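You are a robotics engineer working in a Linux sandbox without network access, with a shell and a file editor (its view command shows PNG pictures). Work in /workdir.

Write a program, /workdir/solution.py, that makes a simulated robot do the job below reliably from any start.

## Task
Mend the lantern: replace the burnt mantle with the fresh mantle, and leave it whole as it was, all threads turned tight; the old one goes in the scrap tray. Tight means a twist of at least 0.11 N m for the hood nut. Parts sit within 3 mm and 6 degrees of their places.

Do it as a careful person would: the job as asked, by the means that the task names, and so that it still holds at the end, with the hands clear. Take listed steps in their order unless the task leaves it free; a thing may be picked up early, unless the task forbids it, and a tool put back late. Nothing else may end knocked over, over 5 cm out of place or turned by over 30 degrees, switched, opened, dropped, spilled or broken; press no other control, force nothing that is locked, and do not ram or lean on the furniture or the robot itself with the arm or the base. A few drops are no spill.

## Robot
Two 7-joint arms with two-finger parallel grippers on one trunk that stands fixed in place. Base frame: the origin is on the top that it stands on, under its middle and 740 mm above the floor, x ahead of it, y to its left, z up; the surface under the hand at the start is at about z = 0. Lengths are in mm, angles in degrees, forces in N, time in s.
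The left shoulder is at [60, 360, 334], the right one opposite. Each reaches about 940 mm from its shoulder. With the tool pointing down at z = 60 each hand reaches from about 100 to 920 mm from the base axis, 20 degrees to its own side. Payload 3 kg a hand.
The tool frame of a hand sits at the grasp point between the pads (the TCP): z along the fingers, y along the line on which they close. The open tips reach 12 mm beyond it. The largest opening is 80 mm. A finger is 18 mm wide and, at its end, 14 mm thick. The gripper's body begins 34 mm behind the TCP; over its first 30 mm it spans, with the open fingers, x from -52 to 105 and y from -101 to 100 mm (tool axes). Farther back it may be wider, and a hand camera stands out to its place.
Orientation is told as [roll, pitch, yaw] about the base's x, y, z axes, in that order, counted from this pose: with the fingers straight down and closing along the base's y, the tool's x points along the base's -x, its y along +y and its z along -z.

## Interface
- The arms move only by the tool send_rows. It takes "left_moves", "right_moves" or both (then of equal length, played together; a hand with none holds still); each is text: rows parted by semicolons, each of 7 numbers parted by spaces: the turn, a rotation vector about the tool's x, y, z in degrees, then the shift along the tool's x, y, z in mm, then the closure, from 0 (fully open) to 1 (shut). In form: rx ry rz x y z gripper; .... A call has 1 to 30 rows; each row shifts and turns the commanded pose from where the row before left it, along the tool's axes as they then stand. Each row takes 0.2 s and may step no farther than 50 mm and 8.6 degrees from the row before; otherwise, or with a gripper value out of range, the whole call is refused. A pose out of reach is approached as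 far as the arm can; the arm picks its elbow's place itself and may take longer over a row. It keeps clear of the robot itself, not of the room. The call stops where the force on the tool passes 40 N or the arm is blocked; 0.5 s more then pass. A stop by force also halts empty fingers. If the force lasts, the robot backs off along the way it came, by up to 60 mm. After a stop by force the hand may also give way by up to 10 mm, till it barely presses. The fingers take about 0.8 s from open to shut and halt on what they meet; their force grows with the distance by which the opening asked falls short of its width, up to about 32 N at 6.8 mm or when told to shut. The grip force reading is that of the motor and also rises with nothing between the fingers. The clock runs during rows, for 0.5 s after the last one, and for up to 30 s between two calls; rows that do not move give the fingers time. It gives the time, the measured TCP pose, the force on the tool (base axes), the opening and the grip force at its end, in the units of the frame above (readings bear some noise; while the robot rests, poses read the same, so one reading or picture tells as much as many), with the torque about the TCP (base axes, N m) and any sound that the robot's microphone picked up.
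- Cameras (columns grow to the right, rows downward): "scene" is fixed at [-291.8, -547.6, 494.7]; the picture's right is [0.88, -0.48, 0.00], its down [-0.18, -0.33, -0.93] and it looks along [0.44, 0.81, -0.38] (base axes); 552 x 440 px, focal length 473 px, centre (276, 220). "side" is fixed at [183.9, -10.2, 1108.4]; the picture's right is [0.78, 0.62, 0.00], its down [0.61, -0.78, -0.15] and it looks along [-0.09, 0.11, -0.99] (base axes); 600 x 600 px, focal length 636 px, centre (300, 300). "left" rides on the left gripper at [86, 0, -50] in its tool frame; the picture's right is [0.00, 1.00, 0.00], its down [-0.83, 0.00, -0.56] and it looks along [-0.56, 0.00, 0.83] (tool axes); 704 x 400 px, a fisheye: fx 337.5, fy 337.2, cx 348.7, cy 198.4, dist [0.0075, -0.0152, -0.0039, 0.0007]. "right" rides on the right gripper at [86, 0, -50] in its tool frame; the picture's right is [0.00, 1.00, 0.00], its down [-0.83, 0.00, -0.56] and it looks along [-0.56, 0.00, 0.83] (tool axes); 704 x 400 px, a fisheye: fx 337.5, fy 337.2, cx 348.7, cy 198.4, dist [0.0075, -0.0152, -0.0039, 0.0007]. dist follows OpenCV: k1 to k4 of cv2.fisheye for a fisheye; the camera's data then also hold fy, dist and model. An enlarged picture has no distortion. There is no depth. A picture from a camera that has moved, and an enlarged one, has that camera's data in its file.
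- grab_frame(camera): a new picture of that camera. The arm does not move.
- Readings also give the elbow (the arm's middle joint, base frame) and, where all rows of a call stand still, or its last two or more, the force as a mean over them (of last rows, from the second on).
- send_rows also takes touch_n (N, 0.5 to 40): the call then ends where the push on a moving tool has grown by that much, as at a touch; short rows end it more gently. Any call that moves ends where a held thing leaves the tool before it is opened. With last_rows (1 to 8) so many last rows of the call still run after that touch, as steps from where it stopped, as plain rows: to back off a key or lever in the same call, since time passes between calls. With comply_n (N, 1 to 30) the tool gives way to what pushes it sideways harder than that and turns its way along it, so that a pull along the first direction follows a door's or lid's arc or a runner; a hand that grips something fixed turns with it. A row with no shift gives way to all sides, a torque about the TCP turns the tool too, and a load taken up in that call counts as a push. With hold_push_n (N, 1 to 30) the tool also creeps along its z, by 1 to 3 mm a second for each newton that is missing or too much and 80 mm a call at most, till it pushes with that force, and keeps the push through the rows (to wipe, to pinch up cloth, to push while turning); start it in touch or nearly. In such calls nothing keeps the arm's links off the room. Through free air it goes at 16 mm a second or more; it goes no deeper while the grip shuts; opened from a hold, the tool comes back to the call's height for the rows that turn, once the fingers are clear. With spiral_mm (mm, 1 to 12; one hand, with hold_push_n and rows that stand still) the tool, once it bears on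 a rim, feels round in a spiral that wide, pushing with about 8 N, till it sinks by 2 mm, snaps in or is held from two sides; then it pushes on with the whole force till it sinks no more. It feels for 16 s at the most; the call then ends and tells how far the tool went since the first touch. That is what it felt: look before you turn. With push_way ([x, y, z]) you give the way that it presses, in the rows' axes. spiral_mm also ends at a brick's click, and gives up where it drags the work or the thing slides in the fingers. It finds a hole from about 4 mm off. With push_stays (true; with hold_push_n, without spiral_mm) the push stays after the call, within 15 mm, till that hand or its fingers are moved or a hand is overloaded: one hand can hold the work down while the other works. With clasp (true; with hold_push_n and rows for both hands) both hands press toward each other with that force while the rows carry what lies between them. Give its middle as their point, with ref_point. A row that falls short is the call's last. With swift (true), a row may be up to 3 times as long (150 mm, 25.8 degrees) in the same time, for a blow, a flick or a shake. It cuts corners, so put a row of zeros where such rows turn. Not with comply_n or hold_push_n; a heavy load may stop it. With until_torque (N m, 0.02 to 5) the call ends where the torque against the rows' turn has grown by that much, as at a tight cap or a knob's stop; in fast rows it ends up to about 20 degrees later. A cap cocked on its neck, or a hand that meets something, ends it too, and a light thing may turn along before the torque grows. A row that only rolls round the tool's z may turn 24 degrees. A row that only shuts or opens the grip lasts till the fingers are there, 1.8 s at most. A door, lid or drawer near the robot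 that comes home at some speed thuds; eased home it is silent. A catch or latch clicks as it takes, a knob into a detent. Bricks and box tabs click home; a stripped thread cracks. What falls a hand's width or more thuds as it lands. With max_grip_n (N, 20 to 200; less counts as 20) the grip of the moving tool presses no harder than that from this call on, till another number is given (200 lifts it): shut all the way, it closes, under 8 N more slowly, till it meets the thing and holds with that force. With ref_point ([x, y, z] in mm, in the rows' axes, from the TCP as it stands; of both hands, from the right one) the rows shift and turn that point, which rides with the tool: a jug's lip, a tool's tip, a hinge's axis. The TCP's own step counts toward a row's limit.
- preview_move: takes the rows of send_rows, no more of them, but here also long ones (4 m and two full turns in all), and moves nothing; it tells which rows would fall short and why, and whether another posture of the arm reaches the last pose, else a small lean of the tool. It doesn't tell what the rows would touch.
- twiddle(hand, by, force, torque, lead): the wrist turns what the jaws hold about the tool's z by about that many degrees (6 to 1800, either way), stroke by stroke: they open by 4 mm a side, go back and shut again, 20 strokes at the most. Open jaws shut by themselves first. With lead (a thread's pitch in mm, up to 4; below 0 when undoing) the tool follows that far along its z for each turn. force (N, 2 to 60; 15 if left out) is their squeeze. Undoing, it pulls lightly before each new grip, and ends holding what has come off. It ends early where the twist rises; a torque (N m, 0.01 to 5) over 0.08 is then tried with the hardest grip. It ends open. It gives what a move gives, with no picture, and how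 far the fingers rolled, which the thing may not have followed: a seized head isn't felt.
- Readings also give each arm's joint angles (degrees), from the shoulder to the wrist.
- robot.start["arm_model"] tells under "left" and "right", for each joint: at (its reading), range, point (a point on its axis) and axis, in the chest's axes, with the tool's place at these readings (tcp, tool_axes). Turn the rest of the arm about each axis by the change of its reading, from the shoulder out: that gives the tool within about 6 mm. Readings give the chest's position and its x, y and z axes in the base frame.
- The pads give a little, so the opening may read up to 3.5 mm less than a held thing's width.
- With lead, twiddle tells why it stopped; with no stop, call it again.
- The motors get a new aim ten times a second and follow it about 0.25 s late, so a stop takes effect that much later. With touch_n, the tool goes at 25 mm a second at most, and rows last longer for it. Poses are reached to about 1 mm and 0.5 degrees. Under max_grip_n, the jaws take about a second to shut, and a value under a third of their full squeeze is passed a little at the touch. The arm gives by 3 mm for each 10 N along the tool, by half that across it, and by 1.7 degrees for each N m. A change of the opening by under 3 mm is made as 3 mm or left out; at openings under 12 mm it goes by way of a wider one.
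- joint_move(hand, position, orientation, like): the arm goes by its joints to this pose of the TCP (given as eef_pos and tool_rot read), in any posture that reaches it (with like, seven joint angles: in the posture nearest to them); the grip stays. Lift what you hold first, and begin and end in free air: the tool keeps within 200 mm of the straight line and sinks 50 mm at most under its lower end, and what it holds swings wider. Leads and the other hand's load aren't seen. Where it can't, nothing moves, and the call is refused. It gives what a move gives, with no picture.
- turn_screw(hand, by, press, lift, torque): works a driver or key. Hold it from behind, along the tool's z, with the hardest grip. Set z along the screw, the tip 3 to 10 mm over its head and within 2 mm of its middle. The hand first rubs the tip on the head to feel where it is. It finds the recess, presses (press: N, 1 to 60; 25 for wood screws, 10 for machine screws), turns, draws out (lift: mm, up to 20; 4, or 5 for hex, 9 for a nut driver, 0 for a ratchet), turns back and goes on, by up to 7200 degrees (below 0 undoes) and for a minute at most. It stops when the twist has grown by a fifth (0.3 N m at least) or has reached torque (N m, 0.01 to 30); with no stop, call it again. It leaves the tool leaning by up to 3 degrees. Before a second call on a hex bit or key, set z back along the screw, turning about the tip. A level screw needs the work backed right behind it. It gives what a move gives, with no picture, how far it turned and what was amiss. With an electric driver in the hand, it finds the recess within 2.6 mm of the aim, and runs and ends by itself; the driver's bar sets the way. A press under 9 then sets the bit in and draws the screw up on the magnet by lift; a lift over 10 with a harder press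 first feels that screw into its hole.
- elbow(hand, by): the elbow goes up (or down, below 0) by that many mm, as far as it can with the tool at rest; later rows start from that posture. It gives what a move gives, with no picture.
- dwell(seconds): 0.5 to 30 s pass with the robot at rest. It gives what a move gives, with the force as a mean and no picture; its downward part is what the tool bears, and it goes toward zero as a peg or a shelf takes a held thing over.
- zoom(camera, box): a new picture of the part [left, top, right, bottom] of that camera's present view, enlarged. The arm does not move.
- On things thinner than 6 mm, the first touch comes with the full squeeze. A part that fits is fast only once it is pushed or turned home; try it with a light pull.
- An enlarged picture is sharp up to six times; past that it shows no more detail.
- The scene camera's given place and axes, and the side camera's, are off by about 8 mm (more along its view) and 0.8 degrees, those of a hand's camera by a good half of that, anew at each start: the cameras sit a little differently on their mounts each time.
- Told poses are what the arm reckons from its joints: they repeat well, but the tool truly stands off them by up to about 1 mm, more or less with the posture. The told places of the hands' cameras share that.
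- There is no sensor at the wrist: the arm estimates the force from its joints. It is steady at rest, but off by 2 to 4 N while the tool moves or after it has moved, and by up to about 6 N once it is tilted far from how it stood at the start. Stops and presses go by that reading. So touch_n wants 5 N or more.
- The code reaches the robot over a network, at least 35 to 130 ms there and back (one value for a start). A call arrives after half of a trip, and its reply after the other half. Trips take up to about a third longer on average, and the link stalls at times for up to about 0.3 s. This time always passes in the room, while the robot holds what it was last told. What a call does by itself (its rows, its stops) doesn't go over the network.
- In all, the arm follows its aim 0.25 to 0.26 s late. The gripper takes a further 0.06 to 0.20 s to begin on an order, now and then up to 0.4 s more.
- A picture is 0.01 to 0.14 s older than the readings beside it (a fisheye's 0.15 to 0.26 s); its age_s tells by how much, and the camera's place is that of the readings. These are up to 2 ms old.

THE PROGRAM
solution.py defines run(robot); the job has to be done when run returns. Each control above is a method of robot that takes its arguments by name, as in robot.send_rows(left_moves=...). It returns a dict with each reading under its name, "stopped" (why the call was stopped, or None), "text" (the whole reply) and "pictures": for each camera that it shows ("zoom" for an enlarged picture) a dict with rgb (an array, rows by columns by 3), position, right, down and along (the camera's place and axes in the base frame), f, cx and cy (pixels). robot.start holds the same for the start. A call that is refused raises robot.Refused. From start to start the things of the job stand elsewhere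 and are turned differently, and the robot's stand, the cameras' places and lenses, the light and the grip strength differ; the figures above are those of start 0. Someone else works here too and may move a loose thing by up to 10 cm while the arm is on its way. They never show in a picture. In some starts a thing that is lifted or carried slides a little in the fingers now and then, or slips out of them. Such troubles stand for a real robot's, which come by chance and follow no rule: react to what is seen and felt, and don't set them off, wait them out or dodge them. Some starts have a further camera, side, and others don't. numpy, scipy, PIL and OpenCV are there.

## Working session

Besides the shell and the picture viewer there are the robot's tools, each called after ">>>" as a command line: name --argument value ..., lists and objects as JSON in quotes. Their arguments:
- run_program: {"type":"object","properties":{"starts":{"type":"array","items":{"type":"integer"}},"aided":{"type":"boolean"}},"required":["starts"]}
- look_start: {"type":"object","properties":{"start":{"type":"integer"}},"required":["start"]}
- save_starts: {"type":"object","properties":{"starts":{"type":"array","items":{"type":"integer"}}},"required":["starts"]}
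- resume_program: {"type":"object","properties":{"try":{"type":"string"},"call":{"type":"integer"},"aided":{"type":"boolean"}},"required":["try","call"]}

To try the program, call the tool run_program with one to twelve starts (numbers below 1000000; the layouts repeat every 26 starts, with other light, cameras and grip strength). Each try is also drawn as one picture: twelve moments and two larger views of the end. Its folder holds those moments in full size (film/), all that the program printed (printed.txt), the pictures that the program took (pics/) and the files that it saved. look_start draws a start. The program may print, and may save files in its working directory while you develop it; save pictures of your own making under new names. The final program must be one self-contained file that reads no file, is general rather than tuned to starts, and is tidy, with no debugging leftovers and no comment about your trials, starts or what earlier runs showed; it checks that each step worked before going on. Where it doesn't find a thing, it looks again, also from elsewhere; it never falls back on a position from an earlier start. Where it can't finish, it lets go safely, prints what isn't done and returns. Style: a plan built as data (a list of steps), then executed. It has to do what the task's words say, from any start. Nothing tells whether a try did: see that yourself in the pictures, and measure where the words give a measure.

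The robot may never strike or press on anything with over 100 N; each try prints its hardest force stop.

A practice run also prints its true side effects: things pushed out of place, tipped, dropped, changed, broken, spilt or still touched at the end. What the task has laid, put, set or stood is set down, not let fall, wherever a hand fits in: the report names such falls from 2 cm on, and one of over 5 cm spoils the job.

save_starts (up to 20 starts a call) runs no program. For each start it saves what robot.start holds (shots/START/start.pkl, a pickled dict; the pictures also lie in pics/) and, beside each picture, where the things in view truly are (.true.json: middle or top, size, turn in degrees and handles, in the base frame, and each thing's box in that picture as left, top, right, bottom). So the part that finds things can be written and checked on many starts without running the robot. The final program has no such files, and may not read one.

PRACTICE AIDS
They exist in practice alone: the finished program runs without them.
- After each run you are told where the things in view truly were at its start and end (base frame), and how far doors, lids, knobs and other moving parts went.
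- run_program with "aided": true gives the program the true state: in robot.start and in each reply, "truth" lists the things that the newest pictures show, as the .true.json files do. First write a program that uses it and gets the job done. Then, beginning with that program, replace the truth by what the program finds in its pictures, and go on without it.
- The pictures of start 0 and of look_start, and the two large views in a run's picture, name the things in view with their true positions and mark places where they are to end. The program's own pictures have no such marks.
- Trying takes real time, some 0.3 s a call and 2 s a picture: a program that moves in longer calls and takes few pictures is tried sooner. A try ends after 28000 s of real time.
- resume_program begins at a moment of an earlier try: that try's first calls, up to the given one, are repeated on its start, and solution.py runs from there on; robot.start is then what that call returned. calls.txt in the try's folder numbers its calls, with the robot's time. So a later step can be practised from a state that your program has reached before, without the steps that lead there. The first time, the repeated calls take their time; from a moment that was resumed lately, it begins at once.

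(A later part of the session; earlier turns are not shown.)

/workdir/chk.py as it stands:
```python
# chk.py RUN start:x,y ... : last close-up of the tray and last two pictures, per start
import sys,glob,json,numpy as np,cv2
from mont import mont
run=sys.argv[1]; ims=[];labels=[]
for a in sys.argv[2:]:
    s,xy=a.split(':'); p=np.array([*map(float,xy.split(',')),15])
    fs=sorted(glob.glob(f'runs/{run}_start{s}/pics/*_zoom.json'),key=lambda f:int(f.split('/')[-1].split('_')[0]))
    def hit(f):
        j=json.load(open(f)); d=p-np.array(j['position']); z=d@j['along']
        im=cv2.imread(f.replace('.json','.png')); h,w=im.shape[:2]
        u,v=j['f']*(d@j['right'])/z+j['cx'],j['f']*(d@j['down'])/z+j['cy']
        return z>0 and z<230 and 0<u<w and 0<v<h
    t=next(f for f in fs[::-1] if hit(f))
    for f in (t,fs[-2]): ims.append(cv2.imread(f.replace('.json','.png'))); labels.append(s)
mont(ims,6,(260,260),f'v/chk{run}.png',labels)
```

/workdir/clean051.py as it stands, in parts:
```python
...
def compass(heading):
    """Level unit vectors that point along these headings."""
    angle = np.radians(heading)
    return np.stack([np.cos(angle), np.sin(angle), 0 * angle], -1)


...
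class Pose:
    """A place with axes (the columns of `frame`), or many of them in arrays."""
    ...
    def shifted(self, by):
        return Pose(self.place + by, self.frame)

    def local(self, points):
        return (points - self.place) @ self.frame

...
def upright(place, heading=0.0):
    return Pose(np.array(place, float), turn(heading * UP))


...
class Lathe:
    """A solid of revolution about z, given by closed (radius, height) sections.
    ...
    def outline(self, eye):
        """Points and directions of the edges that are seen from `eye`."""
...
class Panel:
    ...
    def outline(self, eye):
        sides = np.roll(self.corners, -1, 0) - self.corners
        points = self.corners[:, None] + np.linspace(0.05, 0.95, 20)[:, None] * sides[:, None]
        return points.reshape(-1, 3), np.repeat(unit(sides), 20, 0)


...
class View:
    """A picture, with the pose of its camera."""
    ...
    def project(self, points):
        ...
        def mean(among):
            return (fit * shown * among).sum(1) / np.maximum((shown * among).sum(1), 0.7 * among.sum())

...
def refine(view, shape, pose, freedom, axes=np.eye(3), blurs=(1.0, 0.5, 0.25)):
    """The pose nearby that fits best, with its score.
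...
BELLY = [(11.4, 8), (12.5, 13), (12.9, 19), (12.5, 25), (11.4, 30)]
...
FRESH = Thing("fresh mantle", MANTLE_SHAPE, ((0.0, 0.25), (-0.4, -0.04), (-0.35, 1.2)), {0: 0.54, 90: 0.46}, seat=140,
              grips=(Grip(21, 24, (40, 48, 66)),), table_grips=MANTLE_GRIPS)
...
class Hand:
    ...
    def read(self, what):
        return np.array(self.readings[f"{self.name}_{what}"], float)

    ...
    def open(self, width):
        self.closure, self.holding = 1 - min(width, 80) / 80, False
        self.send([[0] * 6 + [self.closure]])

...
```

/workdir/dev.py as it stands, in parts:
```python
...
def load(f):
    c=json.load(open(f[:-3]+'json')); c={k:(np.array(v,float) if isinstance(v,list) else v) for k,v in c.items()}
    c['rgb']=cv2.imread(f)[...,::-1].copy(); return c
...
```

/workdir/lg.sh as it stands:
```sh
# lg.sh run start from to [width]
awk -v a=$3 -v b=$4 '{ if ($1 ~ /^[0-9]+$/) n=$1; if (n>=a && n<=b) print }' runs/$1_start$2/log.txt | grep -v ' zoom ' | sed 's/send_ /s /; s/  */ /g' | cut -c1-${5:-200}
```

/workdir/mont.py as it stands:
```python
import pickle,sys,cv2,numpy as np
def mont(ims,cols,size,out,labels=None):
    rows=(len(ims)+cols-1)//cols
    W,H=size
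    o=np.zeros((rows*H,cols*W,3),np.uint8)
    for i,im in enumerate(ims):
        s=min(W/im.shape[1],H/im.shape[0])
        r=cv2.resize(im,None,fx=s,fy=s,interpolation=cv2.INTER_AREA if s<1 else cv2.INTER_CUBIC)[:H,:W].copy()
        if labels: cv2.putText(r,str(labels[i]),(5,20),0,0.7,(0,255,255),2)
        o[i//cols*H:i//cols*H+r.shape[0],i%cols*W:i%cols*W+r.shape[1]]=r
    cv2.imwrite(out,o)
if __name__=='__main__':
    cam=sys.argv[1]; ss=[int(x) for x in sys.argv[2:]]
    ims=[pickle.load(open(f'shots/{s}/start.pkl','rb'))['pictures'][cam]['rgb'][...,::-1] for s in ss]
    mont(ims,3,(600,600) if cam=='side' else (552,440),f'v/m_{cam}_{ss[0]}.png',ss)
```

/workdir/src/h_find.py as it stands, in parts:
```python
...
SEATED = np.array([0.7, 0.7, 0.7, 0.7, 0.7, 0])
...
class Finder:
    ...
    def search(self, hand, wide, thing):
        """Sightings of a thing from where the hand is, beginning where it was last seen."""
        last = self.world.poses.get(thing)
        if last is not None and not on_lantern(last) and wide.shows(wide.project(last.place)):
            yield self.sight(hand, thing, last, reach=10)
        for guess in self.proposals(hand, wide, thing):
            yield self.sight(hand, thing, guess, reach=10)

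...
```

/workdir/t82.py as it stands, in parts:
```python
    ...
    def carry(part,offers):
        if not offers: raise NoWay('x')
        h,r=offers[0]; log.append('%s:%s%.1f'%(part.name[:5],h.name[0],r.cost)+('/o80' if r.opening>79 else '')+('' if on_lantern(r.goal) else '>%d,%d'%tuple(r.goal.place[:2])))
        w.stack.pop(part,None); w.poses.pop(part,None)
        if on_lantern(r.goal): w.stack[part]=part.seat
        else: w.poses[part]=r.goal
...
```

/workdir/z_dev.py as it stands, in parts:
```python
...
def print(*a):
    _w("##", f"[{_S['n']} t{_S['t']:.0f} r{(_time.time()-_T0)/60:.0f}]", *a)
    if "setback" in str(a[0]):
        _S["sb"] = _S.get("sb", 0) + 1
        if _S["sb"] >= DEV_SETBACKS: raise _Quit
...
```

>>> run_program --starts '[2664,2665,2666,2667,2668,2669,2670,2671,2672,2673,2674,2675]' --aided false

```text
start 2664: the program ran to its end; ended at 1139 s after 748 calls; force stops 0; side effects: none; picture: runs/055_start2664/film.png
truly, at the start (base frame, mm): fresh mantle middle [153.0, 254.0, 19.0], turned -5.0 degrees; lantern globe middle [140.0, 0.0, 157.0], turned -90.0 degrees; globe guard middle [140.0, 0.0, 158.0], turned -90.0 degrees; lantern hood middle [140.0, 0.0, 198.0], turned -90.0 degrees; hood nut middle [140.0, 0.0, 216.0], turned -90.0 degrees; scrap tray inside top [20.0, -195.0, 4.0], turned -110.0 degrees; leaflet middle [552.0, 199.0, 133.0], turned -91.0 degrees
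truly, at the end (base frame, mm): fresh mantle middle [141.0, 1.0, 159.0], turned 29.0 degrees; lantern globe middle [141.0, 0.0, 157.0], turned -84.0 degrees; globe guard middle [141.0, 0.0, 158.0], turned -86.0 degrees; lantern hood middle [141.0, 1.0, 198.0], turned -92.0 degrees; hood nut middle [141.0, 0.0, 216.0], turned -65.0 degrees; burnt mantle middle [1.0, -201.0, 23.0], turned -52.0 degrees; scrap tray inside top [16.0, -194.0, 4.0], turned -111.0 degrees
setbacks 1 ## [748 t1139 r27] the lantern is mended

start 2665: the program ran to its end; ended at 1045 s after 725 calls; force stops 0; side effects: none; picture: runs/055_start2665/film.png
truly, at the start (base frame, mm): fresh mantle middle [289.0, 180.0, 19.0], turned 94.0 degrees; lantern globe middle [190.0, 50.0, 157.0], turned -90.0 degrees; globe guard middle [190.0, 50.0, 158.0], turned -90.0 degrees; lantern hood middle [190.0, 50.0, 198.0], turned -90.0 degrees; hood nut middle [190.0, 50.0, 216.0], turned -90.0 degrees; burnt mantle middle [190.0, 50.0, 159.0], turned -90.0 degrees; scrap tray inside top [281.0, -178.0, 4.0], turned -106.0 degrees; leaflet middle [580.0, 280.0, 133.0], turned -96.0 degrees; scrap tray middle [281.0, -178.0, 15.0], turned -106.0 degrees
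truly, at the end (base frame, mm): fresh mantle middle [196.0, 48.0, 159.0], turned -141.0 degrees; lantern globe middle [196.0, 48.0, 157.0], turned -89.0 degrees; globe guard middle [196.0, 49.0, 158.0], turned -87.0 degrees; lantern hood middle [196.0, 49.0, 198.0], turned -91.0 degrees; hood nut middle [195.0, 49.0, 216.0], turned -62.0 degrees; burnt mantle middle [293.0, -181.0, 23.0], turned -70.0 degrees; scrap tray inside top [281.0, -178.0, 4.0], turned -106.0 degrees
setbacks 1 ## [725 t1045 r26] the lantern is mended

start 2666: the program ran to its end; ended at 1161 s after 761 calls; force stops 0; side effects: none; picture: runs/055_start2666/film.png
truly, at the start (base frame, mm): fresh mantle middle [243.0, -217.0, 19.0], turned -72.0 degrees; lantern globe middle [160.0, 0.0, 157.0], turned 90.0 degrees; globe guard middle [160.0, 0.0, 158.0], turned 90.0 degrees; lantern hood middle [160.0, 0.0, 198.0], turned 90.0 degrees; hood nut middle [160.0, 0.0, 216.0], turned 90.0 degrees; burnt mantle middle [160.0, 0.0, 159.0], turned 90.0 degrees; scrap tray inside top [185.0, 201.0, 4.0], turned 104.0 degrees
truly, at the end (base frame, mm): fresh mantle middle [160.0, 1.0, 159.0], turned -90.0 degrees; lantern globe middle [160.0, 2.0, 157.0], turned 89.0 degrees; globe guard middle [159.0, 2.0, 158.0], turned 89.0 degrees; lantern hood middle [160.0, 2.0, 198.0], turned 99.0 degrees; hood nut middle [160.0, 1.0, 216.0], turned 156.0 degrees; burnt mantle middle [188.0, 201.0, 23.0], turned 6.0 degrees; scrap tray inside top [185.0, 202.0, 4.0], turned 104.0 degrees
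setbacks 1 ## [761 t1160 r30] the lantern is mended

start 2667: the program ran to its end; ended at 1047 s after 717 calls; force stops 0; side effects: none; picture: runs/055_start2667/film.png
truly, at the start (base frame, mm): fresh mantle middle [232.0, 66.0, 19.0], turned -45.0 degrees; lantern globe middle [190.0, -50.0, 157.0], turned -90.0 degrees; globe guard middle [190.0, -50.0, 158.0], turned -90.0 degrees; lantern hood middle [190.0, -50.0, 198.0], turned -90.0 degrees; hood nut middle [190.0, -50.0, 216.0], turned -90.0 degrees; burnt mantle middle [190.0, -50.0, 159.0], turned -90.0 degrees; scrap tray inside top [265.0, -231.0, 4.0], turned -99.0 degrees; scrap tray middle [265.0, -231.0, 15.0], turned -99.0 degrees; leaflet middle [551.0, 234.0, 133.0], turned -82.0 degrees
truly, at the end (base frame, mm): fresh mantle middle [188.0, -45.0, 159.0], turned -38.0 degrees; lantern globe middle [187.0, -46.0, 157.0], turned -102.0 degrees; globe guard middle [188.0, -45.0, 158.0], turned -91.0 degrees; lantern hood middle [187.0, -45.0, 198.0], turned -90.0 degrees; hood nut middle [188.0, -46.0, 216.0], turned -43.0 degrees; burnt mantle middle [281.0, -233.0, 23.0], turned -119.0 degrees; scrap tray inside top [265.0, -231.0, 4.0], turned -99.0 degrees
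setbacks 2 ## [717 t1047 r26] the lantern is mended

start 2668: the program ran to its end; ended at 1116 s after 721 calls; force stops 0; side effects: none; picture: runs/055_start2668/film.png
truly, at the start (base frame, mm): fresh mantle middle [188.0, 304.0, 19.0], turned -175.0 degrees; lantern globe middle [190.0, 150.0, 157.0], turned -90.0 degrees; globe guard middle [190.0, 150.0, 158.0], turned -90.0 degrees; lantern hood middle [190.0, 150.0, 198.0], turned -90.0 degrees; hood nut middle [190.0, 150.0, 216.0], turned -90.0 degrees; burnt mantle middle [190.0, 150.0, 159.0], turned -90.0 degrees; scrap tray inside top [171.0, -72.0, 4.0], turned -119.0 degrees; leaflet middle [445.0, 446.0, 133.0], turned -98.0 degrees
truly, at the end (base frame, mm): fresh mantle middle [192.0, 149.0, 159.0], turned 125.0 degrees; lantern globe middle [192.0, 149.0, 157.0], turned -94.0 degrees; globe guard middle [192.0, 148.0, 158.0], turned -89.0 degrees; lantern hood middle [191.0, 148.0, 198.0], turned -85.0 degrees; hood nut middle [192.0, 149.0, 216.0], turned -60.0 degrees; burnt mantle middle [182.0, -79.0, 23.0], turned -123.0 degrees; scrap tray inside top [171.0, -72.0, 4.0], turned -119.0 degrees
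setbacks 0 ## [721 t1116 r28] the lantern is mended

start 2669: the program ran to its end; ended at 1321 s after 985 calls; force stops 2, the hardest at 60 N; side effects: none; picture: runs/055_start2669/film.png
truly, at the start (base frame, mm): fresh mantle middle [209.0, 302.0, 19.0], turned -16.0 degrees; lantern globe middle [190.0, 50.0, 157.0], turned -90.0 degrees; globe guard middle [190.0, 50.0, 158.0], turned -90.0 degrees; lantern hood middle [190.0, 50.0, 198.0], turned -90.0 degrees; hood nut middle [190.0, 50.0, 216.0], turned -90.0 degrees; burnt mantle middle [190.0, 50.0, 159.0], turned -90.0 degrees; scrap tray inside top [211.0, -204.0, 4.0], turned -65.0 degrees; leaflet middle [540.0, 210.0, 133.0], turned -81.0 degrees
truly, at the end (base frame, mm): fresh mantle middle [192.0, 58.0, 159.0], turned -23.0 degrees; lantern globe middle [191.0, 58.0, 157.0], turned -100.0 degrees; globe guard middle [192.0, 58.0, 158.0], turned -90.0 degrees; lantern hood middle [192.0, 59.0, 198.0], turned -95.0 degrees; hood nut middle [192.0, 58.0, 216.0], turned -44.0 degrees; burnt mantle middle [229.0, -197.0, 23.0], turned -117.0 degrees; scrap tray inside top [211.0, -204.0, 4.0], turned -65.0 degrees
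setbacks 3 ## [985 t1321 r36] the lantern is mended

start 2670: the program ran to its end; ended at 1055 s after 736 calls; force stops 0; side effects: none; picture: runs/055_start2670/film.png
truly, at the start (base frame, mm): fresh mantle middle [299.0, 343.0, 19.0], turned 46.0 degrees; lantern globe middle [240.0, 200.0, 157.0], turned -90.0 degrees; globe guard middle [240.0, 200.0, 158.0], turned -90.0 degrees; lantern hood middle [240.0, 200.0, 198.0], turned -90.0 degrees; hood nut middle [240.0, 200.0, 216.0], turned -90.0 degrees; burnt mantle middle [240.0, 200.0, 159.0], turned -90.0 degrees; scrap tray inside top [143.0, -46.0, 4.0], turned -54.0 degrees; leaflet middle [440.0, 604.0, 133.0], turned -101.0 degrees; mantle block middle [230.0, 400.0, 13.0], turned -90.0 degrees
truly, at the end (base frame, mm): fresh mantle middle [240.0, 195.0, 159.0], turned 40.0 degrees; lantern globe middle [239.0, 196.0, 157.0], turned -90.0 degrees; globe guard middle [239.0, 196.0, 158.0], turned -79.0 degrees; lantern hood middle [240.0, 195.0, 198.0], turned -89.0 degrees; hood nut middle [240.0, 196.0, 216.0], turned -90.0 degrees; scrap tray inside top [143.0, -46.0, 4.0], turned -54.0 degrees
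setbacks 1 ## [736 t1055 r27] the lantern is mended

start 2671: the program ran to its end; ended at 1165 s after 753 calls; force stops 0; side effects: none; picture: runs/055_start2671/film.png
truly, at the start (base frame, mm): fresh mantle middle [164.0, 35.0, 12.0], turned -34.0 degrees; lantern globe middle [254.0, 170.0, 157.0], turned 45.0 degrees; globe guard middle [254.0, 170.0, 158.0], turned 45.0 degrees; lantern hood middle [254.0, 170.0, 198.0], turned 45.0 degrees; hood nut middle [254.0, 170.0, 216.0], turned 45.0 degrees; burnt mantle middle [254.0, 170.0, 159.0], turned 45.0 degrees; scrap tray inside top [409.0, 302.0, 4.0], turned 34.0 degrees; scrap tray middle [409.0, 302.0, 15.0], turned 34.0 degrees
truly, at the end (base frame, mm): fresh mantle middle [258.0, 169.0, 159.0], turned -29.0 degrees; lantern globe middle [259.0, 168.0, 157.0], turned 41.0 degrees; globe guard middle [259.0, 169.0, 158.0], turned 44.0 degrees; lantern hood middle [259.0, 169.0, 198.0], turned 40.0 degrees; hood nut middle [259.0, 168.0, 216.0], turned 55.0 degrees; burnt mantle middle [417.0, 289.0, 23.0], turned 10.0 degrees; scrap tray inside top [409.0, 302.0, 4.0], turned 34.0 degrees
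setbacks 0 ## [753 t1165 r29] the lantern is mended

start 2672: the program ran to its end; ended at 1190 s after 770 calls; force stops 0; side effects: none; picture: runs/055_start2672/film.png
truly, at the start (base frame, mm): fresh mantle middle [163.0, 80.0, 19.0], turned 17.0 degrees; lantern globe middle [240.0, -150.0, 157.0], turned -90.0 degrees; globe guard middle [240.0, -150.0, 158.0], turned -90.0 degrees; lantern hood middle [240.0, -150.0, 198.0], turned -90.0 degrees; hood nut middle [240.0, -150.0, 216.0], turned -90.0 degrees; burnt mantle middle [240.0, -150.0, 159.0], turned -90.0 degrees; scrap tray inside top [262.0, -330.0, 4.0], turned -120.0 degrees; leaflet middle [581.0, 114.0, 133.0], turned -85.0 degrees
truly, at the end (base frame, mm): fresh mantle middle [240.0, -153.0, 159.0], turned 16.0 degrees; lantern globe middle [240.0, -153.0, 157.0], turned -89.0 degrees; globe guard middle [239.0, -153.0, 158.0], turned -90.0 degrees; lantern hood middle [239.0, -152.0, 198.0], turned -91.0 degrees; hood nut middle [240.0, -152.0, 216.0], turned 124.0 degrees; burnt mantle middle [271.0, -336.0, 23.0], turned -128.0 degrees; scrap tray inside top [262.0, -330.0, 4.0], turned -120.0 degrees
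setbacks 1 ## [770 t1190 r30] the lantern is mended

start 2673: the program ran to its end; ended at 999 s after 718 calls; force stops 0; side effects: none; picture: runs/055_start2673/film.png
truly, at the start (base frame, mm): fresh mantle middle [230.0, 273.0, 19.0], turned -39.0 degrees; lantern globe middle [190.0, 150.0, 157.0], turned -90.0 degrees; globe guard middle [190.0, 150.0, 158.0], turned -90.0 degrees; lantern hood middle [190.0, 150.0, 198.0], turned -90.0 degrees; hood nut middle [190.0, 150.0, 216.0], turned -90.0 degrees; burnt mantle middle [190.0, 150.0, 159.0], turned -90.0 degrees; scrap tray inside top [161.0, -97.0, 4.0], turned -58.0 degrees; leaflet middle [468.0, 426.0, 133.0], turned -95.0 degrees
truly, at the end (base frame, mm): fresh mantle middle [188.0, 149.0, 159.0], turned -44.0 degrees; lantern globe middle [188.0, 149.0, 157.0], turned -87.0 degrees; globe guard middle [188.0, 148.0, 158.0], turned -90.0 degrees; lantern hood middle [189.0, 149.0, 198.0], turned -90.0 degrees; hood nut middle [188.0, 149.0, 216.0], turned -69.0 degrees; burnt mantle middle [175.0, -88.0, 23.0], turned -50.0 degrees; scrap tray inside top [161.0, -97.0, 4.0], turned -58.0 degrees
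setbacks 1 ## [718 t999 r26] the lantern is mended

start 2674: the program ran to its end; ended at 1137 s after 725 calls; force stops 0; side effects: none; picture: runs/055_start2674/film.png
truly, at the start (base frame, mm): fresh mantle middle [128.0, -215.0, 19.0], turned -42.0 degrees; lantern globe middle [160.0, -100.0, 157.0], turned 90.0 degrees; globe guard middle [160.0, -100.0, 158.0], turned 90.0 degrees; lantern hood middle [160.0, -100.0, 198.0], turned 90.0 degrees; hood nut middle [160.0, -100.0, 216.0], turned 90.0 degrees; burnt mantle middle [160.0, -100.0, 159.0], turned 90.0 degrees; scrap tray inside top [159.0, 93.0, 4.0], turned 70.0 degrees
truly, at the end (base frame, mm): fresh mantle middle [157.0, -100.0, 159.0], turned -117.0 degrees; lantern globe middle [158.0, -100.0, 157.0], turned 90.0 degrees; globe guard middle [157.0, -100.0, 158.0], turned 87.0 degrees; lantern hood middle [157.0, -99.0, 198.0], turned 92.0 degrees; hood nut middle [157.0, -100.0, 216.0], turned 121.0 degrees; scrap tray inside top [159.0, 93.0, 4.0], turned 70.0 degrees
setbacks 0 ## [725 t1137 r29] the lantern is mended

start 2675: the program ran to its end; ended at 1084 s after 724 calls; force stops 0; side effects: none; picture: runs/055_start2675/film.png
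truly, at the start (base frame, mm): fresh mantle middle [153.0, -96.0, 19.0], turned 123.0 degrees; lantern globe middle [240.0, -200.0, 157.0], turned -90.0 degrees; globe guard middle [240.0, -200.0, 158.0], turned -90.0 degrees; lantern hood middle [240.0, -200.0, 198.0], turned -90.0 degrees; hood nut middle [240.0, -200.0, 216.0], turned -90.0 degrees; burnt mantle middle [240.0, -200.0, 159.0], turned -90.0 degrees; scrap tray inside top [305.0, -433.0, 4.0], turned -60.0 degrees; scrap tray middle [305.0, -433.0, 15.0], turned -60.0 degrees; leaflet middle [567.0, 12.0, 133.0], turned -82.0 degrees
truly, at the end (base frame, mm): fresh mantle middle [240.0, -201.0, 159.0], turned 87.0 degrees; lantern globe middle [241.0, -202.0, 157.0], turned -90.0 degrees; globe guard middle [240.0, -202.0, 158.0], turned -88.0 degrees; lantern hood middle [240.0, -201.0, 198.0], turned -92.0 degrees; hood nut middle [240.0, -202.0, 216.0], turned -91.0 degrees; burnt mantle middle [318.0, -427.0, 23.0], turned -68.0 degrees; scrap tray inside top [305.0, -433.0, 4.0], turned -60.0 degrees
setbacks 0 ## [724 t1084 r28] the lantern is mended
```

```bash
cd /workdir; cp clean051.py solution.py; for s in $(seq 2664 2675); do echo "== $s"; grep -h 'setback\|twist rose' runs/055_start$s/log.txt | cut -c1-190; done; python3 chk.py 055 2670:143,-46 2674:159,93
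```

```text
== 2664
## [372 t573 r14]   setback: the scrap tray is not where it was expected
## [728 t1096 r27]   its twist rose by 0.12 N m
== 2665
## [370 t568 r14]   setback: the fresh mantle is not where it was expected
## [707 t1012 r26]   its twist rose by 0.12 N m
== 2666
## [373 t593 r16]   setback: the burnt mantle does not go down to its place
## [750 t1139 r30]   its twist rose by 0.11 N m
== 2667
## [360 t558 r14]   setback: the right arm stopped: stopped in row 5 (right hand): the held thing left the tool; the commanded pose is now the measured one
## [398 t621 r15]   setback: the right arm stopped: stopped in row 4 (right hand): the held thing left the tool; the commanded pose is now the measured one
## [700 t1015 r26]   its twist rose by 0.15 N m
== 2668
## [708 t1093 r27]   its twist rose by 0.14 N m
== 2669
## [270 t405 r12]   setback: the right arm stopped: stopped in row 8 (right hand): the held thing left the tool; the commanded pose is now the measured one
## [673 t978 r27]   setback: the right arm stopped: stopped in row 1 (right hand): the force on the tool passed its limit at 54 N (the readings are from after the stop); the commanded pose i
## [811 t1119 r31]   setback: the right arm stopped: stopped in row 1 (right hand): the force on the tool passed its limit at 60 N (the readings are from after the stop); the commanded pose 
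## [971 t1292 r36]   its twist rose by 0.14 N m
== 2670
## [436 t686 r18]   setback: the right arm stopped: stopped in row 5 (right hand): the held thing left the tool; the commanded pose is now the measured one
## [720 t1028 r27]   its twist rose by 0.13 N m
== 2671
## [742 t1145 r29]   its twist rose by 0.12 N m
== 2672
## [482 t806 r20]   setback: the left arm stopped: stopped in row 4 (left hand): the held thing left the tool; the commanded pose is now the measured one
## [754 t1161 r30]   its twist rose by 0.12 N m
== 2673
## [703 t974 r26]   its twist rose by 0.12 N m
## [713 t990 r26]   setback: the right arm did not get to its posture: None
== 2674
## [700 t1088 r28]   its twist rose by 0.13 N m
== 2675
## [708 t1060 r28]   its twist rose by 0.12 N m
```

```bash
cd /workdir && cat > t84.py <<'EOF'
import pickle, glob, numpy as np, cv2, time
from mont import mont
src=''.join(open(f).read() for f in sorted(glob.glob('src/*.py')))
exec(src)
FOOT=Lathe([[(0,0),(8.4,0),(8.4,5.5),*BELLY[:3],(0,19)]],[(7.95,0)],BELLY[:1])
ims=[];labels=[]
for f in ['runs/053_start2636/side.pkl']+sorted(glob.glob('runs/055_*/side.pkl')):
  for s in pickle.load(open(f,'rb')):
    view=View(s['picture'],Pose(*s['camera']))
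    seat=upright(s['seat'])
    p,sq=refine(view,FOOT,seat,2*SEATED)
    off=[refine(view,FOOT,seat.shifted(12*compass(h)),3*SEATED)[1] for h in range(0,360,30)]
    full=refine(view,FRESH.shape,seat,2*SEATED)[1]
    print(f[-13:-9],int(s['h']),'foot %.2f'%sq,'moved',(p.place-seat.place).round(1),'off %.2f'%max(off),'ratio %.2f'%(max(off)/sq),'full %.2f'%full)
    im=np.ascontiguousarray(s['picture']['rgb'][...,::-1]).copy()
    pts,_=FOOT.outline(p.local(view.camera.place))
    for q in view.project(p.carry(pts)): cv2.circle(im,tuple(int(v) for v in q),2,(0,255,0),-1)
    ims.append(im);labels.append(f"{f[-13:-9]} {sq:.2f}")
mont(ims[:2]+ims[5::2],5,(310,310),'v/side.png',labels[:2]+labels[5::2])
EOF
python3 t84.py
```

```text
2636 0 foot 0.31 moved [-0.4  7.2 -1.4] off 0.39 ratio 1.27 full 0.14
2636 45 foot 0.24 moved [-2.7 -0.   1.9] off 0.41 ratio 1.73 full 0.16
2636 90 foot 0.32 moved [ 3.  -1.9 -3.1] off 0.42 ratio 1.29 full 0.21
2636 135 foot 0.21 moved [-1.1  3.1 -1.2] off 0.44 ratio 2.10 full 0.09
2636 315 foot 0.13 moved [-0.7 -1.6  0.3] off 0.44 ratio 3.36 full 0.13
2664 40 foot 0.44 moved [-0.2  0.4 -0.1] off 0.42 ratio 0.95 full 0.13
2664 339 foot 0.48 moved [-0.8 -0.5 -0.3] off 0.53 ratio 1.11 full 0.22
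2664 100 foot 0.30 moved [-0.  -1.  -0.6] off 0.42 ratio 1.42 full 0.08
2665 319 foot 0.42 moved [-0.4 -1.6 -0.5] off 0.49 ratio 1.16 full 0.13
2665 20 foot 0.39 moved [-0.6  0.2 -0.6] off 0.33 ratio 0.85 full 0.19
2665 260 foot 0.31 moved [-1.4  2.2 -2.6] off 0.40 ratio 1.31 full 0.10
2666 40 foot 0.43 moved [0.9 2.  0.1] off 0.42 ratio 0.99 full 0.12
2666 339 foot 0.48 moved [ 1.4 -0.1 -0.5] off 0.42 ratio 0.87 full 0.20
2666 100 foot 0.38 moved [-0.2 -1.4 -1.7] off 0.46 ratio 1.22 full 0.17
2667 40 foot 0.37 moved [2.2 2.4 1.1] off 0.37 ratio 1.01 full 0.13
2667 339 foot 0.51 moved [0.5 0.2 0.7] off 0.37 ratio 0.73 full 0.25
2667 100 foot 0.44 moved [-0.3  1.   0.6] off 0.45 ratio 1.02 full 0.12
2668 0 foot 0.51 moved [0.5 0.9 0.1] off 0.43 ratio 0.85 full 0.15
2668 300 foot 0.47 moved [-0.5  0.6 -0.8] off 0.48 ratio 1.02 full 0.11
2668 239 foot 0.35 moved [-1.  -2.   1.5] off 0.37 ratio 1.06 full 0.13
2669 319 foot 0.45 moved [-0.1 -0.8  0.6] off 0.47 ratio 1.04 full 0.11
2669 20 foot 0.43 moved [1.7 0.2 1. ] off 0.43 ratio 1.02 full 0.25
2669 259 foot 0.35 moved [-2.1  0.5 -0.3] off 0.49 ratio 1.39 full 0.13
2670 340 foot 0.47 moved [-0.6 -0.3 -0.6] off 0.38 ratio 0.82 full 0.12
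2670 280 foot 0.37 moved [-0.3 -2.2  1.2] off 0.43 ratio 1.17 full 0.11
2670 40 foot 0.54 moved [-0.2 -1.1 -0. ] off 0.52 ratio 0.95 full 0.14
2671 340 foot 0.45 moved [1.7 1.  1.5] off 0.45 ratio 1.00 full 0.21
2671 40 foot 0.32 moved [-1.8  3.6  0.9] off 0.40 ratio 1.22 full 0.07
2671 279 foot 0.45 moved [0.3 0.2 0.5] off 0.28 ratio 0.63 full 0.11
2672 0 foot 0.45 moved [-0.1 -1.3 -1. ] off 0.41 ratio 0.91 full 0.14
2672 60 foot 0.50 moved [ 0.6 -1.4 -1. ] off 0.48 ratio 0.96 full 0.19
2672 299 foot 0.44 moved [ 0.1  0.7 -0.9] off 0.42 ratio 0.95 full 0.20
2673 0 foot 0.56 moved [ 0.2 -0.   0.7] off 0.39 ratio 0.69 full 0.15
2673 299 foot 0.41 moved [-1.4 -1.1  0.3] off 0.35 ratio 0.86 full 0.11
2673 240 foot 0.34 moved [-1.2  2.1 -0.9] off 0.47 ratio 1.35 full 0.14
2674 39 foot 0.43 moved [-1.4  0.3  0. ] off 0.43 ratio 1.00 full 0.14
2674 100 foot 0.43 moved [-1.2 -0.3 -0.4] off 0.44 ratio 1.03 full 0.14
2674 339 foot 0.22 moved [-1.3  1.3 -0.1] off 0.42 ratio 1.88 full 0.19
2675 20 foot 0.48 moved [-0.3 -0.9 -0. ] off 0.45 ratio 0.93 full 0.14
2675 319 foot 0.43 moved [ 0.8 -2.8  0.7] off 0.41 ratio 0.97 full 0.12
2675 80 foot 0.40 moved [-1.4  0.8 -0.3] off 0.48 ratio 1.19 full 0.10
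```

View /workdir/v/side.png

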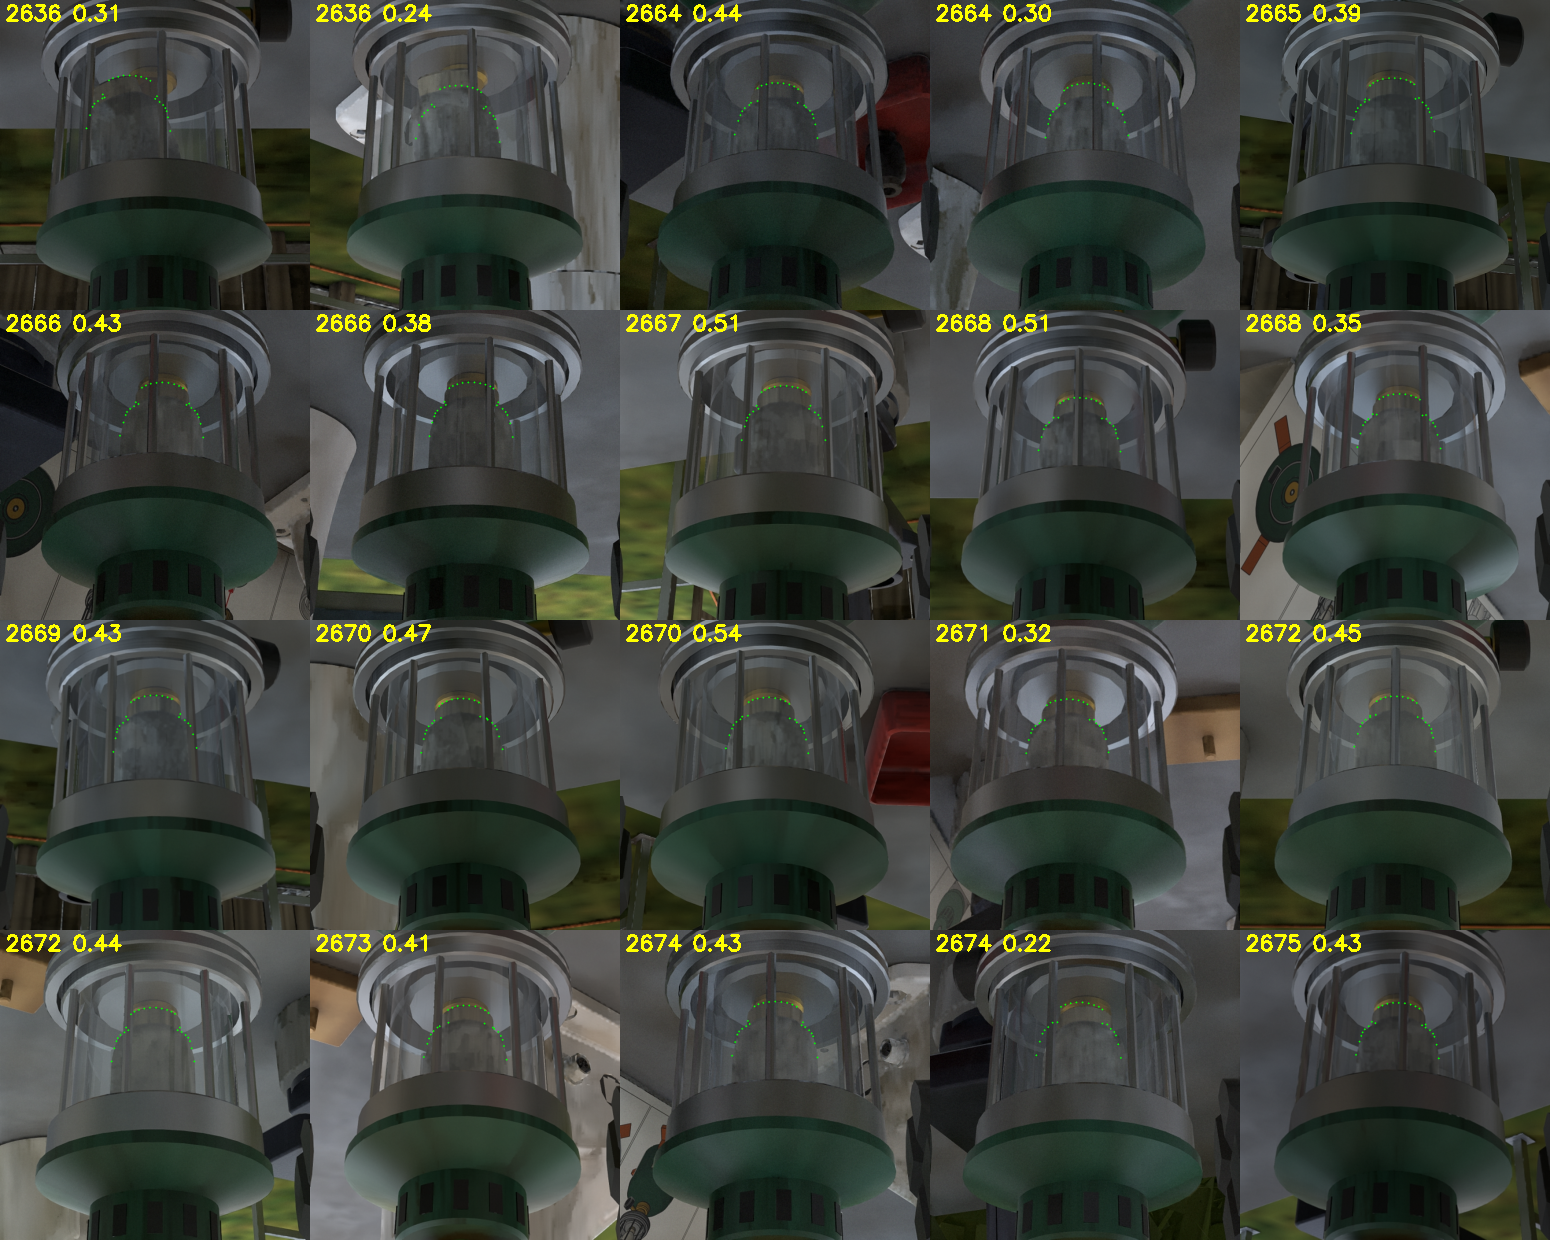

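View /workdir/v/chk055.png

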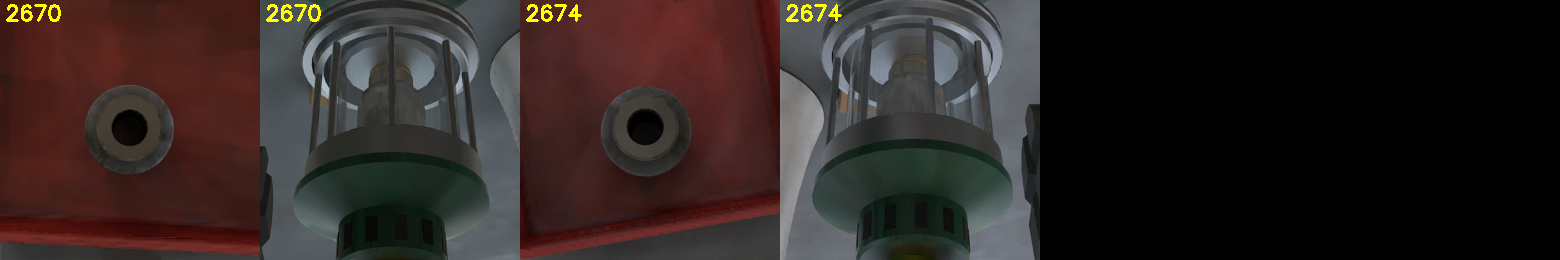

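```bash
cd /workdir && ./lg.sh 055 2669 655 690 190
```

```text
655 right s t962 r1 {'hold_push_n': 11} (193.8,57.2,224.7) h287 t1 F (-3.2,-5.6,13.2) M (0.12,0.05,0.06) w23.7 q (49,-10,24,147,7,42,-40) 
656 right s t963 r1 {'hold_push_n': 11} (194.0,57.9,224.7) h279 t0 F (-3.8,-3.9,11.2) M (0.12,-0.11,0.08) w23.7 q (48,-10,24,147,6,42,-32) 
657 right s t964 r1 {'hold_push_n': 11} (194.0,57.8,224.6) h272 t1 F (-1.8,-3.6,9.7) M (-0.06,-0.10,0.02) w23.7 q (47,-10,25,147,7,42,-24) 
658 right s t964 r1 {'hold_push_n': 11} (194.0,57.6,224.3) h264 t0 F (-3.2,-3.3,10.7) M (0.08,0.01,0.12) w23.7 q (46,-10,26,147,7,42,-16) 
659 right s t965 r1 {'hold_push_n': 11} (194.2,57.5,224.1) h256 t1 F (-2.0,-2.6,8.7) M (0.12,0.09,0.19) w24.2 q (46,-11,27,147,7,42,-9) 
660 right s t966 r1 {'hold_push_n': 11} (194.4,57.5,224.1) h247 t1 F (-1.4,-3.9,10.1) M (0.13,-0.24,0.11) w24.2 q (45,-11,28,147,7,42,-0) 
661 right s t968 r1 (194.4,57.5,224.0) h247 t1 F (-1.0,-0.5,-2.2) M (0.13,-0.12,-0.04) w40.0 q (45,-11,28,147,7,42,-0) 
662 right s t968 r1 (194.4,57.5,224.0) h247 t1 F (-1.0,-0.5,-2.3) M (0.14,-0.11,-0.04) w40.0 q (45,-11,28,147,7,42,-0) 
663 right s t970 r3 (193.9,57.6,223.7) h312 t0 F (-1.1,0.2,-2.2) M (0.03,0.07,0.08) w40.0 q (51,-10,21,147,6,42,-64) 
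664 right s t970 r1 (194.1,56.5,225.0) h311 t0 F (-2.0,0.5,-2.7) M (0.06,-0.16,-0.01) w40.0 q (51,-10,22,147,5,43,-63) 
665 right s t972 r1 {'max_grip_n': 200} (193.9,56.3,224.9) h311 t0 F (-2.8,-0.8,-2.6) M (0.12,-0.14,0.01) w23.9 q (51,-10,22,147,5,43,-63) 
666 right s t972 r1 {'hold_push_n': 11} (194.1,56.6,224.8) h304 t0 F (-4.6,-4.2,12.4) M (0.09,-0.09,0.05) w23.9 q (50,-10,22,147,6,43,-56) 
667 right s t973 r1 {'hold_push_n': 11} (193.8,56.9,224.4) h296 t0 F (-4.1,-4.8,8.1) M (0.07,-0.19,0.33) w24.2 q (49,-10,23,147,6,42,-48) 
668 right s t974 r1 {'hold_push_n': 11} (193.7,56.9,224.0) h288 t0 F (-5.7,-0.7,9.2) M (-0.01,0.01,0.00) w23.9 q (49,-10,24,147,6,42,-40) 
669 right s t975 r1 {'hold_push_n': 11} (193.7,57.4,224.0) h280 t0 F (-3.7,-3.9,9.4) M (-0.12,0.09,0.07) w23.9 q (48,-10,25,147,6,42,-32) 
670 right s t976 r1 {'hold_push_n': 11} (193.8,57.8,224.0) h272 t0 F (-3.9,-1.9,14.2) M (-0.05,0.01,0.05) w23.7 q (47,-10,26,147,6,43,-24) 
671 right s t976 r1 {'hold_push_n': 11} (193.9,57.8,224.0) h264 t0 F (-2.8,-1.6,10.6) M (0.18,-0.08,0.10) w23.7 q (46,-10,26,147,7,42,-17) 
672 right s t977 r1 {'hold_push_n': 11} (194.0,57.8,224.0) h256 t0 F (-1.1,-1.8,10.4) M (-0.01,0.24,0.24) w23.7 q (45,-10,27,147,7,42,-9) 
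673 right s t978 r1 {'hold_push_n': 11} (195.2,57.5,224.0) h250 t1 F (-1.3,-0.7,-2.3) M (0.22,-0.17,0.15) w23.7 q (45,-10,28,147,7,42,-3) stopped in row 1 (right hand): the force on the tool
## [673 t978 r27] setback: the right arm stopped: stopped in row 1 (right hand): the force on the tool passed its limit at 54 N (the readings are from after the stop); the commanded pose is 
674 right s t979 r30 {'touch_n': 7} (195.2,57.5,224.0) h250 t1 F (-1.6,-0.4,-3.3) M (0.10,-0.08,0.17) w23.7 q (45,-10,28,147,7,42,-3) stopped in row 2 (right hand): the force on the tool cha
675 right s t980 r1 (194.1,57.6,223.8) h250 t1 F (-2.4,-0.4,-3.1) M (0.16,-0.20,0.23) w35.6 q (45,-11,28,147,7,42,-3) 
676 right s t984 r18 {'touch_n': 7} (194.4,57.7,268.8) h250 t1 F (-2.0,-0.1,-2.9) M (0.03,-0.04,0.06) w35.6 q (45,-16,27,144,9,50,-5) 
677 left joint t986 r1 (-65.0,564.7,804.4) h301 t6 F (0.8,1.1,0.6) M (-0.14,0.24,-0.12) w80.1 q (-114,-12,-4,48,-1,150,2) 
678 right joint t988 r1 (194.2,57.0,297.1) h260 t0 F (-1.1,-0.3,-2.9) M (0.21,-0.04,-0.02) w35.6 q (76,-16,-3,142,-1,54,-7) 
679 right s t989 r1 (194.3,57.0,296.6) h260 t0 F (-0.9,0.4,-2.5) M (0.18,-0.07,-0.12) w40.8 q (75,-16,-3,142,-1,54,-7) 
680 right preview_move every row is in reach
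 route right of 12 cost 1.49 src (194,57,215) goal (194,57,215) open 40 h260 t0 lift 0.0
681 right s t990 r1 (194.2,57.4,290.5) h260 t0 F (0.2,0.1,-0.4) M (-0.02,0.10,-0.02) w40.8 q (75,-16,-3,142,-1,53,-7) 
682 right s t991 r1 (193.2,57.3,290.6) h260 t0 F (0.7,-0.3,-0.4) M (0.15,0.07,0.11) w40.8 q (75,-16,-3,143,-1,53,-7) 
 fit 683 lantern foot (194.3,57.4,-0.1) ax (0.00,0.00,1.00) yaw0 moved (0.4,0.2,-0.1) score 0.26 
 fit 684 hood nut foot (195.0,57.1,209.5) ax (0.00,0.00,1.00) yaw0 moved (0.7,-0.4,0.3) score 0.49 
685 right s t993 r3 (193.2,57.4,290.5) h205 t0 F (-1.2,-0.5,-0.1) M (-0.03,-0.05,0.19) w40.8 q (67,-16,5,142,2,53,46) 
686 right s t995 r6 (194.5,57.1,226.0) h205 t0 F (-3.6,-1.1,-1.2) M (0.12,-0.23,0.16) w40.8 q (66,-10,6,147,1,43,46) 
687 right s t996 r1 {'max_grip_n': 200} (194.9,56.5,225.4) h205 t0 F (-1.7,-3.4,-1.3) M (0.13,-0.19,0.09) w24.2 q (66,-10,6,147,1,43,46) 
688 right s t998 r5 {'hold_push_n': 11} (193.6,57.6,224.2) h316 t0 F (-5.2,-1.4,13.5) M (-0.27,0.06,-0.03) w23.7 q (73,-9,-1,147,0,42,-64) 
689 right s t999 r1 (193.5,57.5,224.0) h316 t0 F (-0.8,1.2,-1.6) M (-0.06,0.02,0.03) w40.8 q (73,-9,-1,147,0,42,-64) 
690 right s t1000 r1 (194.6,57.2,222.9) h315 t0 F (-1.2,0.7,-1.8) M (0.01,0.00,-0.02) w40.8 q (73,-9,-1,147,0,42,-63) 
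```

```bash
cd /workdir && cat > t85.py <<'EOF'
import re,glob,sys,numpy as np,cv2
# twist series of the fine tightening steps
def series(f):
    L=open(f).read().split('\n'); i=max(k for k,l in enumerate(L) if 'tighten the nut' in l and l.startswith('##'))
    out=[[]]
    for l in L[i:]:
        if 'setback' in l and out[-1]: out.append([])
        if 'hold_push_n' in l and ' r1 ' in l:
            v=[np.array([float(x) for x in m.split(',')]) for m in re.findall(r'\(([-\d.,]+)\)',l)]
            w=float(re.search(r' w([\d.]+)',l).group(1))
            out[-1].append([v[0][2],*v[1],*v[2],w,'stopped' in l])
    return [np.array(o) for o in out if o]
if __name__=='__main__':
    rows=[]
    for f in sorted(glob.glob(sys.argv[1])):
        for s in series(f):
            m=s[:,6]
            print(f[5:18],len(s),'per stroke:',' '.join('%5.2f'%m[k:k+8].mean() for k in range(0,len(m),8)),'STOP' if s[-1,-1] else '')
EOF
python3 t85.py 'runs/055_*/log.txt'; grep -l "passed its limit" runs/04[0-9]*/log.txt runs/05*/log.txt runs/0[45]*/printed.txt 2>/dev/null
```

```text
055_start2664 57 per stroke: -0.00 -0.02  0.02 -0.03  0.02  0.01  0.15  0.24 
055_start2665 57 per stroke:  0.06 -0.05  0.01 -0.02 -0.02  0.02  0.19  0.10 
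055_start2666 59 per stroke: -0.08 -0.03 -0.06 -0.13 -0.18 -0.06  0.06  0.07 
055_start2667 56 per stroke:  0.15  0.17  0.16  0.16  0.15  0.21  0.36 
055_start2668 55 per stroke: -0.01 -0.08 -0.04 -0.08 -0.10 -0.00  0.15 
055_start2669 56 per stroke:  0.09  0.02  0.09  0.07  0.03  0.10  0.12 STOP
055_start2669 61 per stroke:  0.11  0.06  0.07  0.07  0.11  0.11  0.10  0.10 STOP
055_start2669 63 per stroke: -0.04 -0.10 -0.01 -0.04 -0.08 -0.04  0.00  0.14 
055_start2670 61 per stroke:  0.01 -0.00 -0.00 -0.01 -0.02 -0.01  0.10  0.21 
055_start2671 58 per stroke:  0.01 -0.03 -0.05 -0.04 -0.05 -0.00  0.10  0.26 
055_start2672 60 per stroke:  0.01 -0.06 -0.02 -0.03 -0.04 -0.04  0.10  0.13 
055_start2673 60 per stroke: -0.09 -0.14 -0.22 -0.12 -0.16 -0.17 -0.10  0.16 
055_start2674 57 per stroke:  0.08  0.08  0.04  0.04  0.03  0.09  0.21  0.46 
055_start2675 57 per stroke: -0.02 -0.10 -0.08 -0.08 -0.03 -0.08  0.12  0.07 
runs/041_start45/log.txt
runs/045_start2617/log.txt
runs/045_start2619/log.txt
runs/055_start2669/log.txt
runs/042_start2607/printed.txt
runs/047_start2645/printed.txt
runs/049_start2645/printed.txt
runs/051_start2626/printed.txt
```

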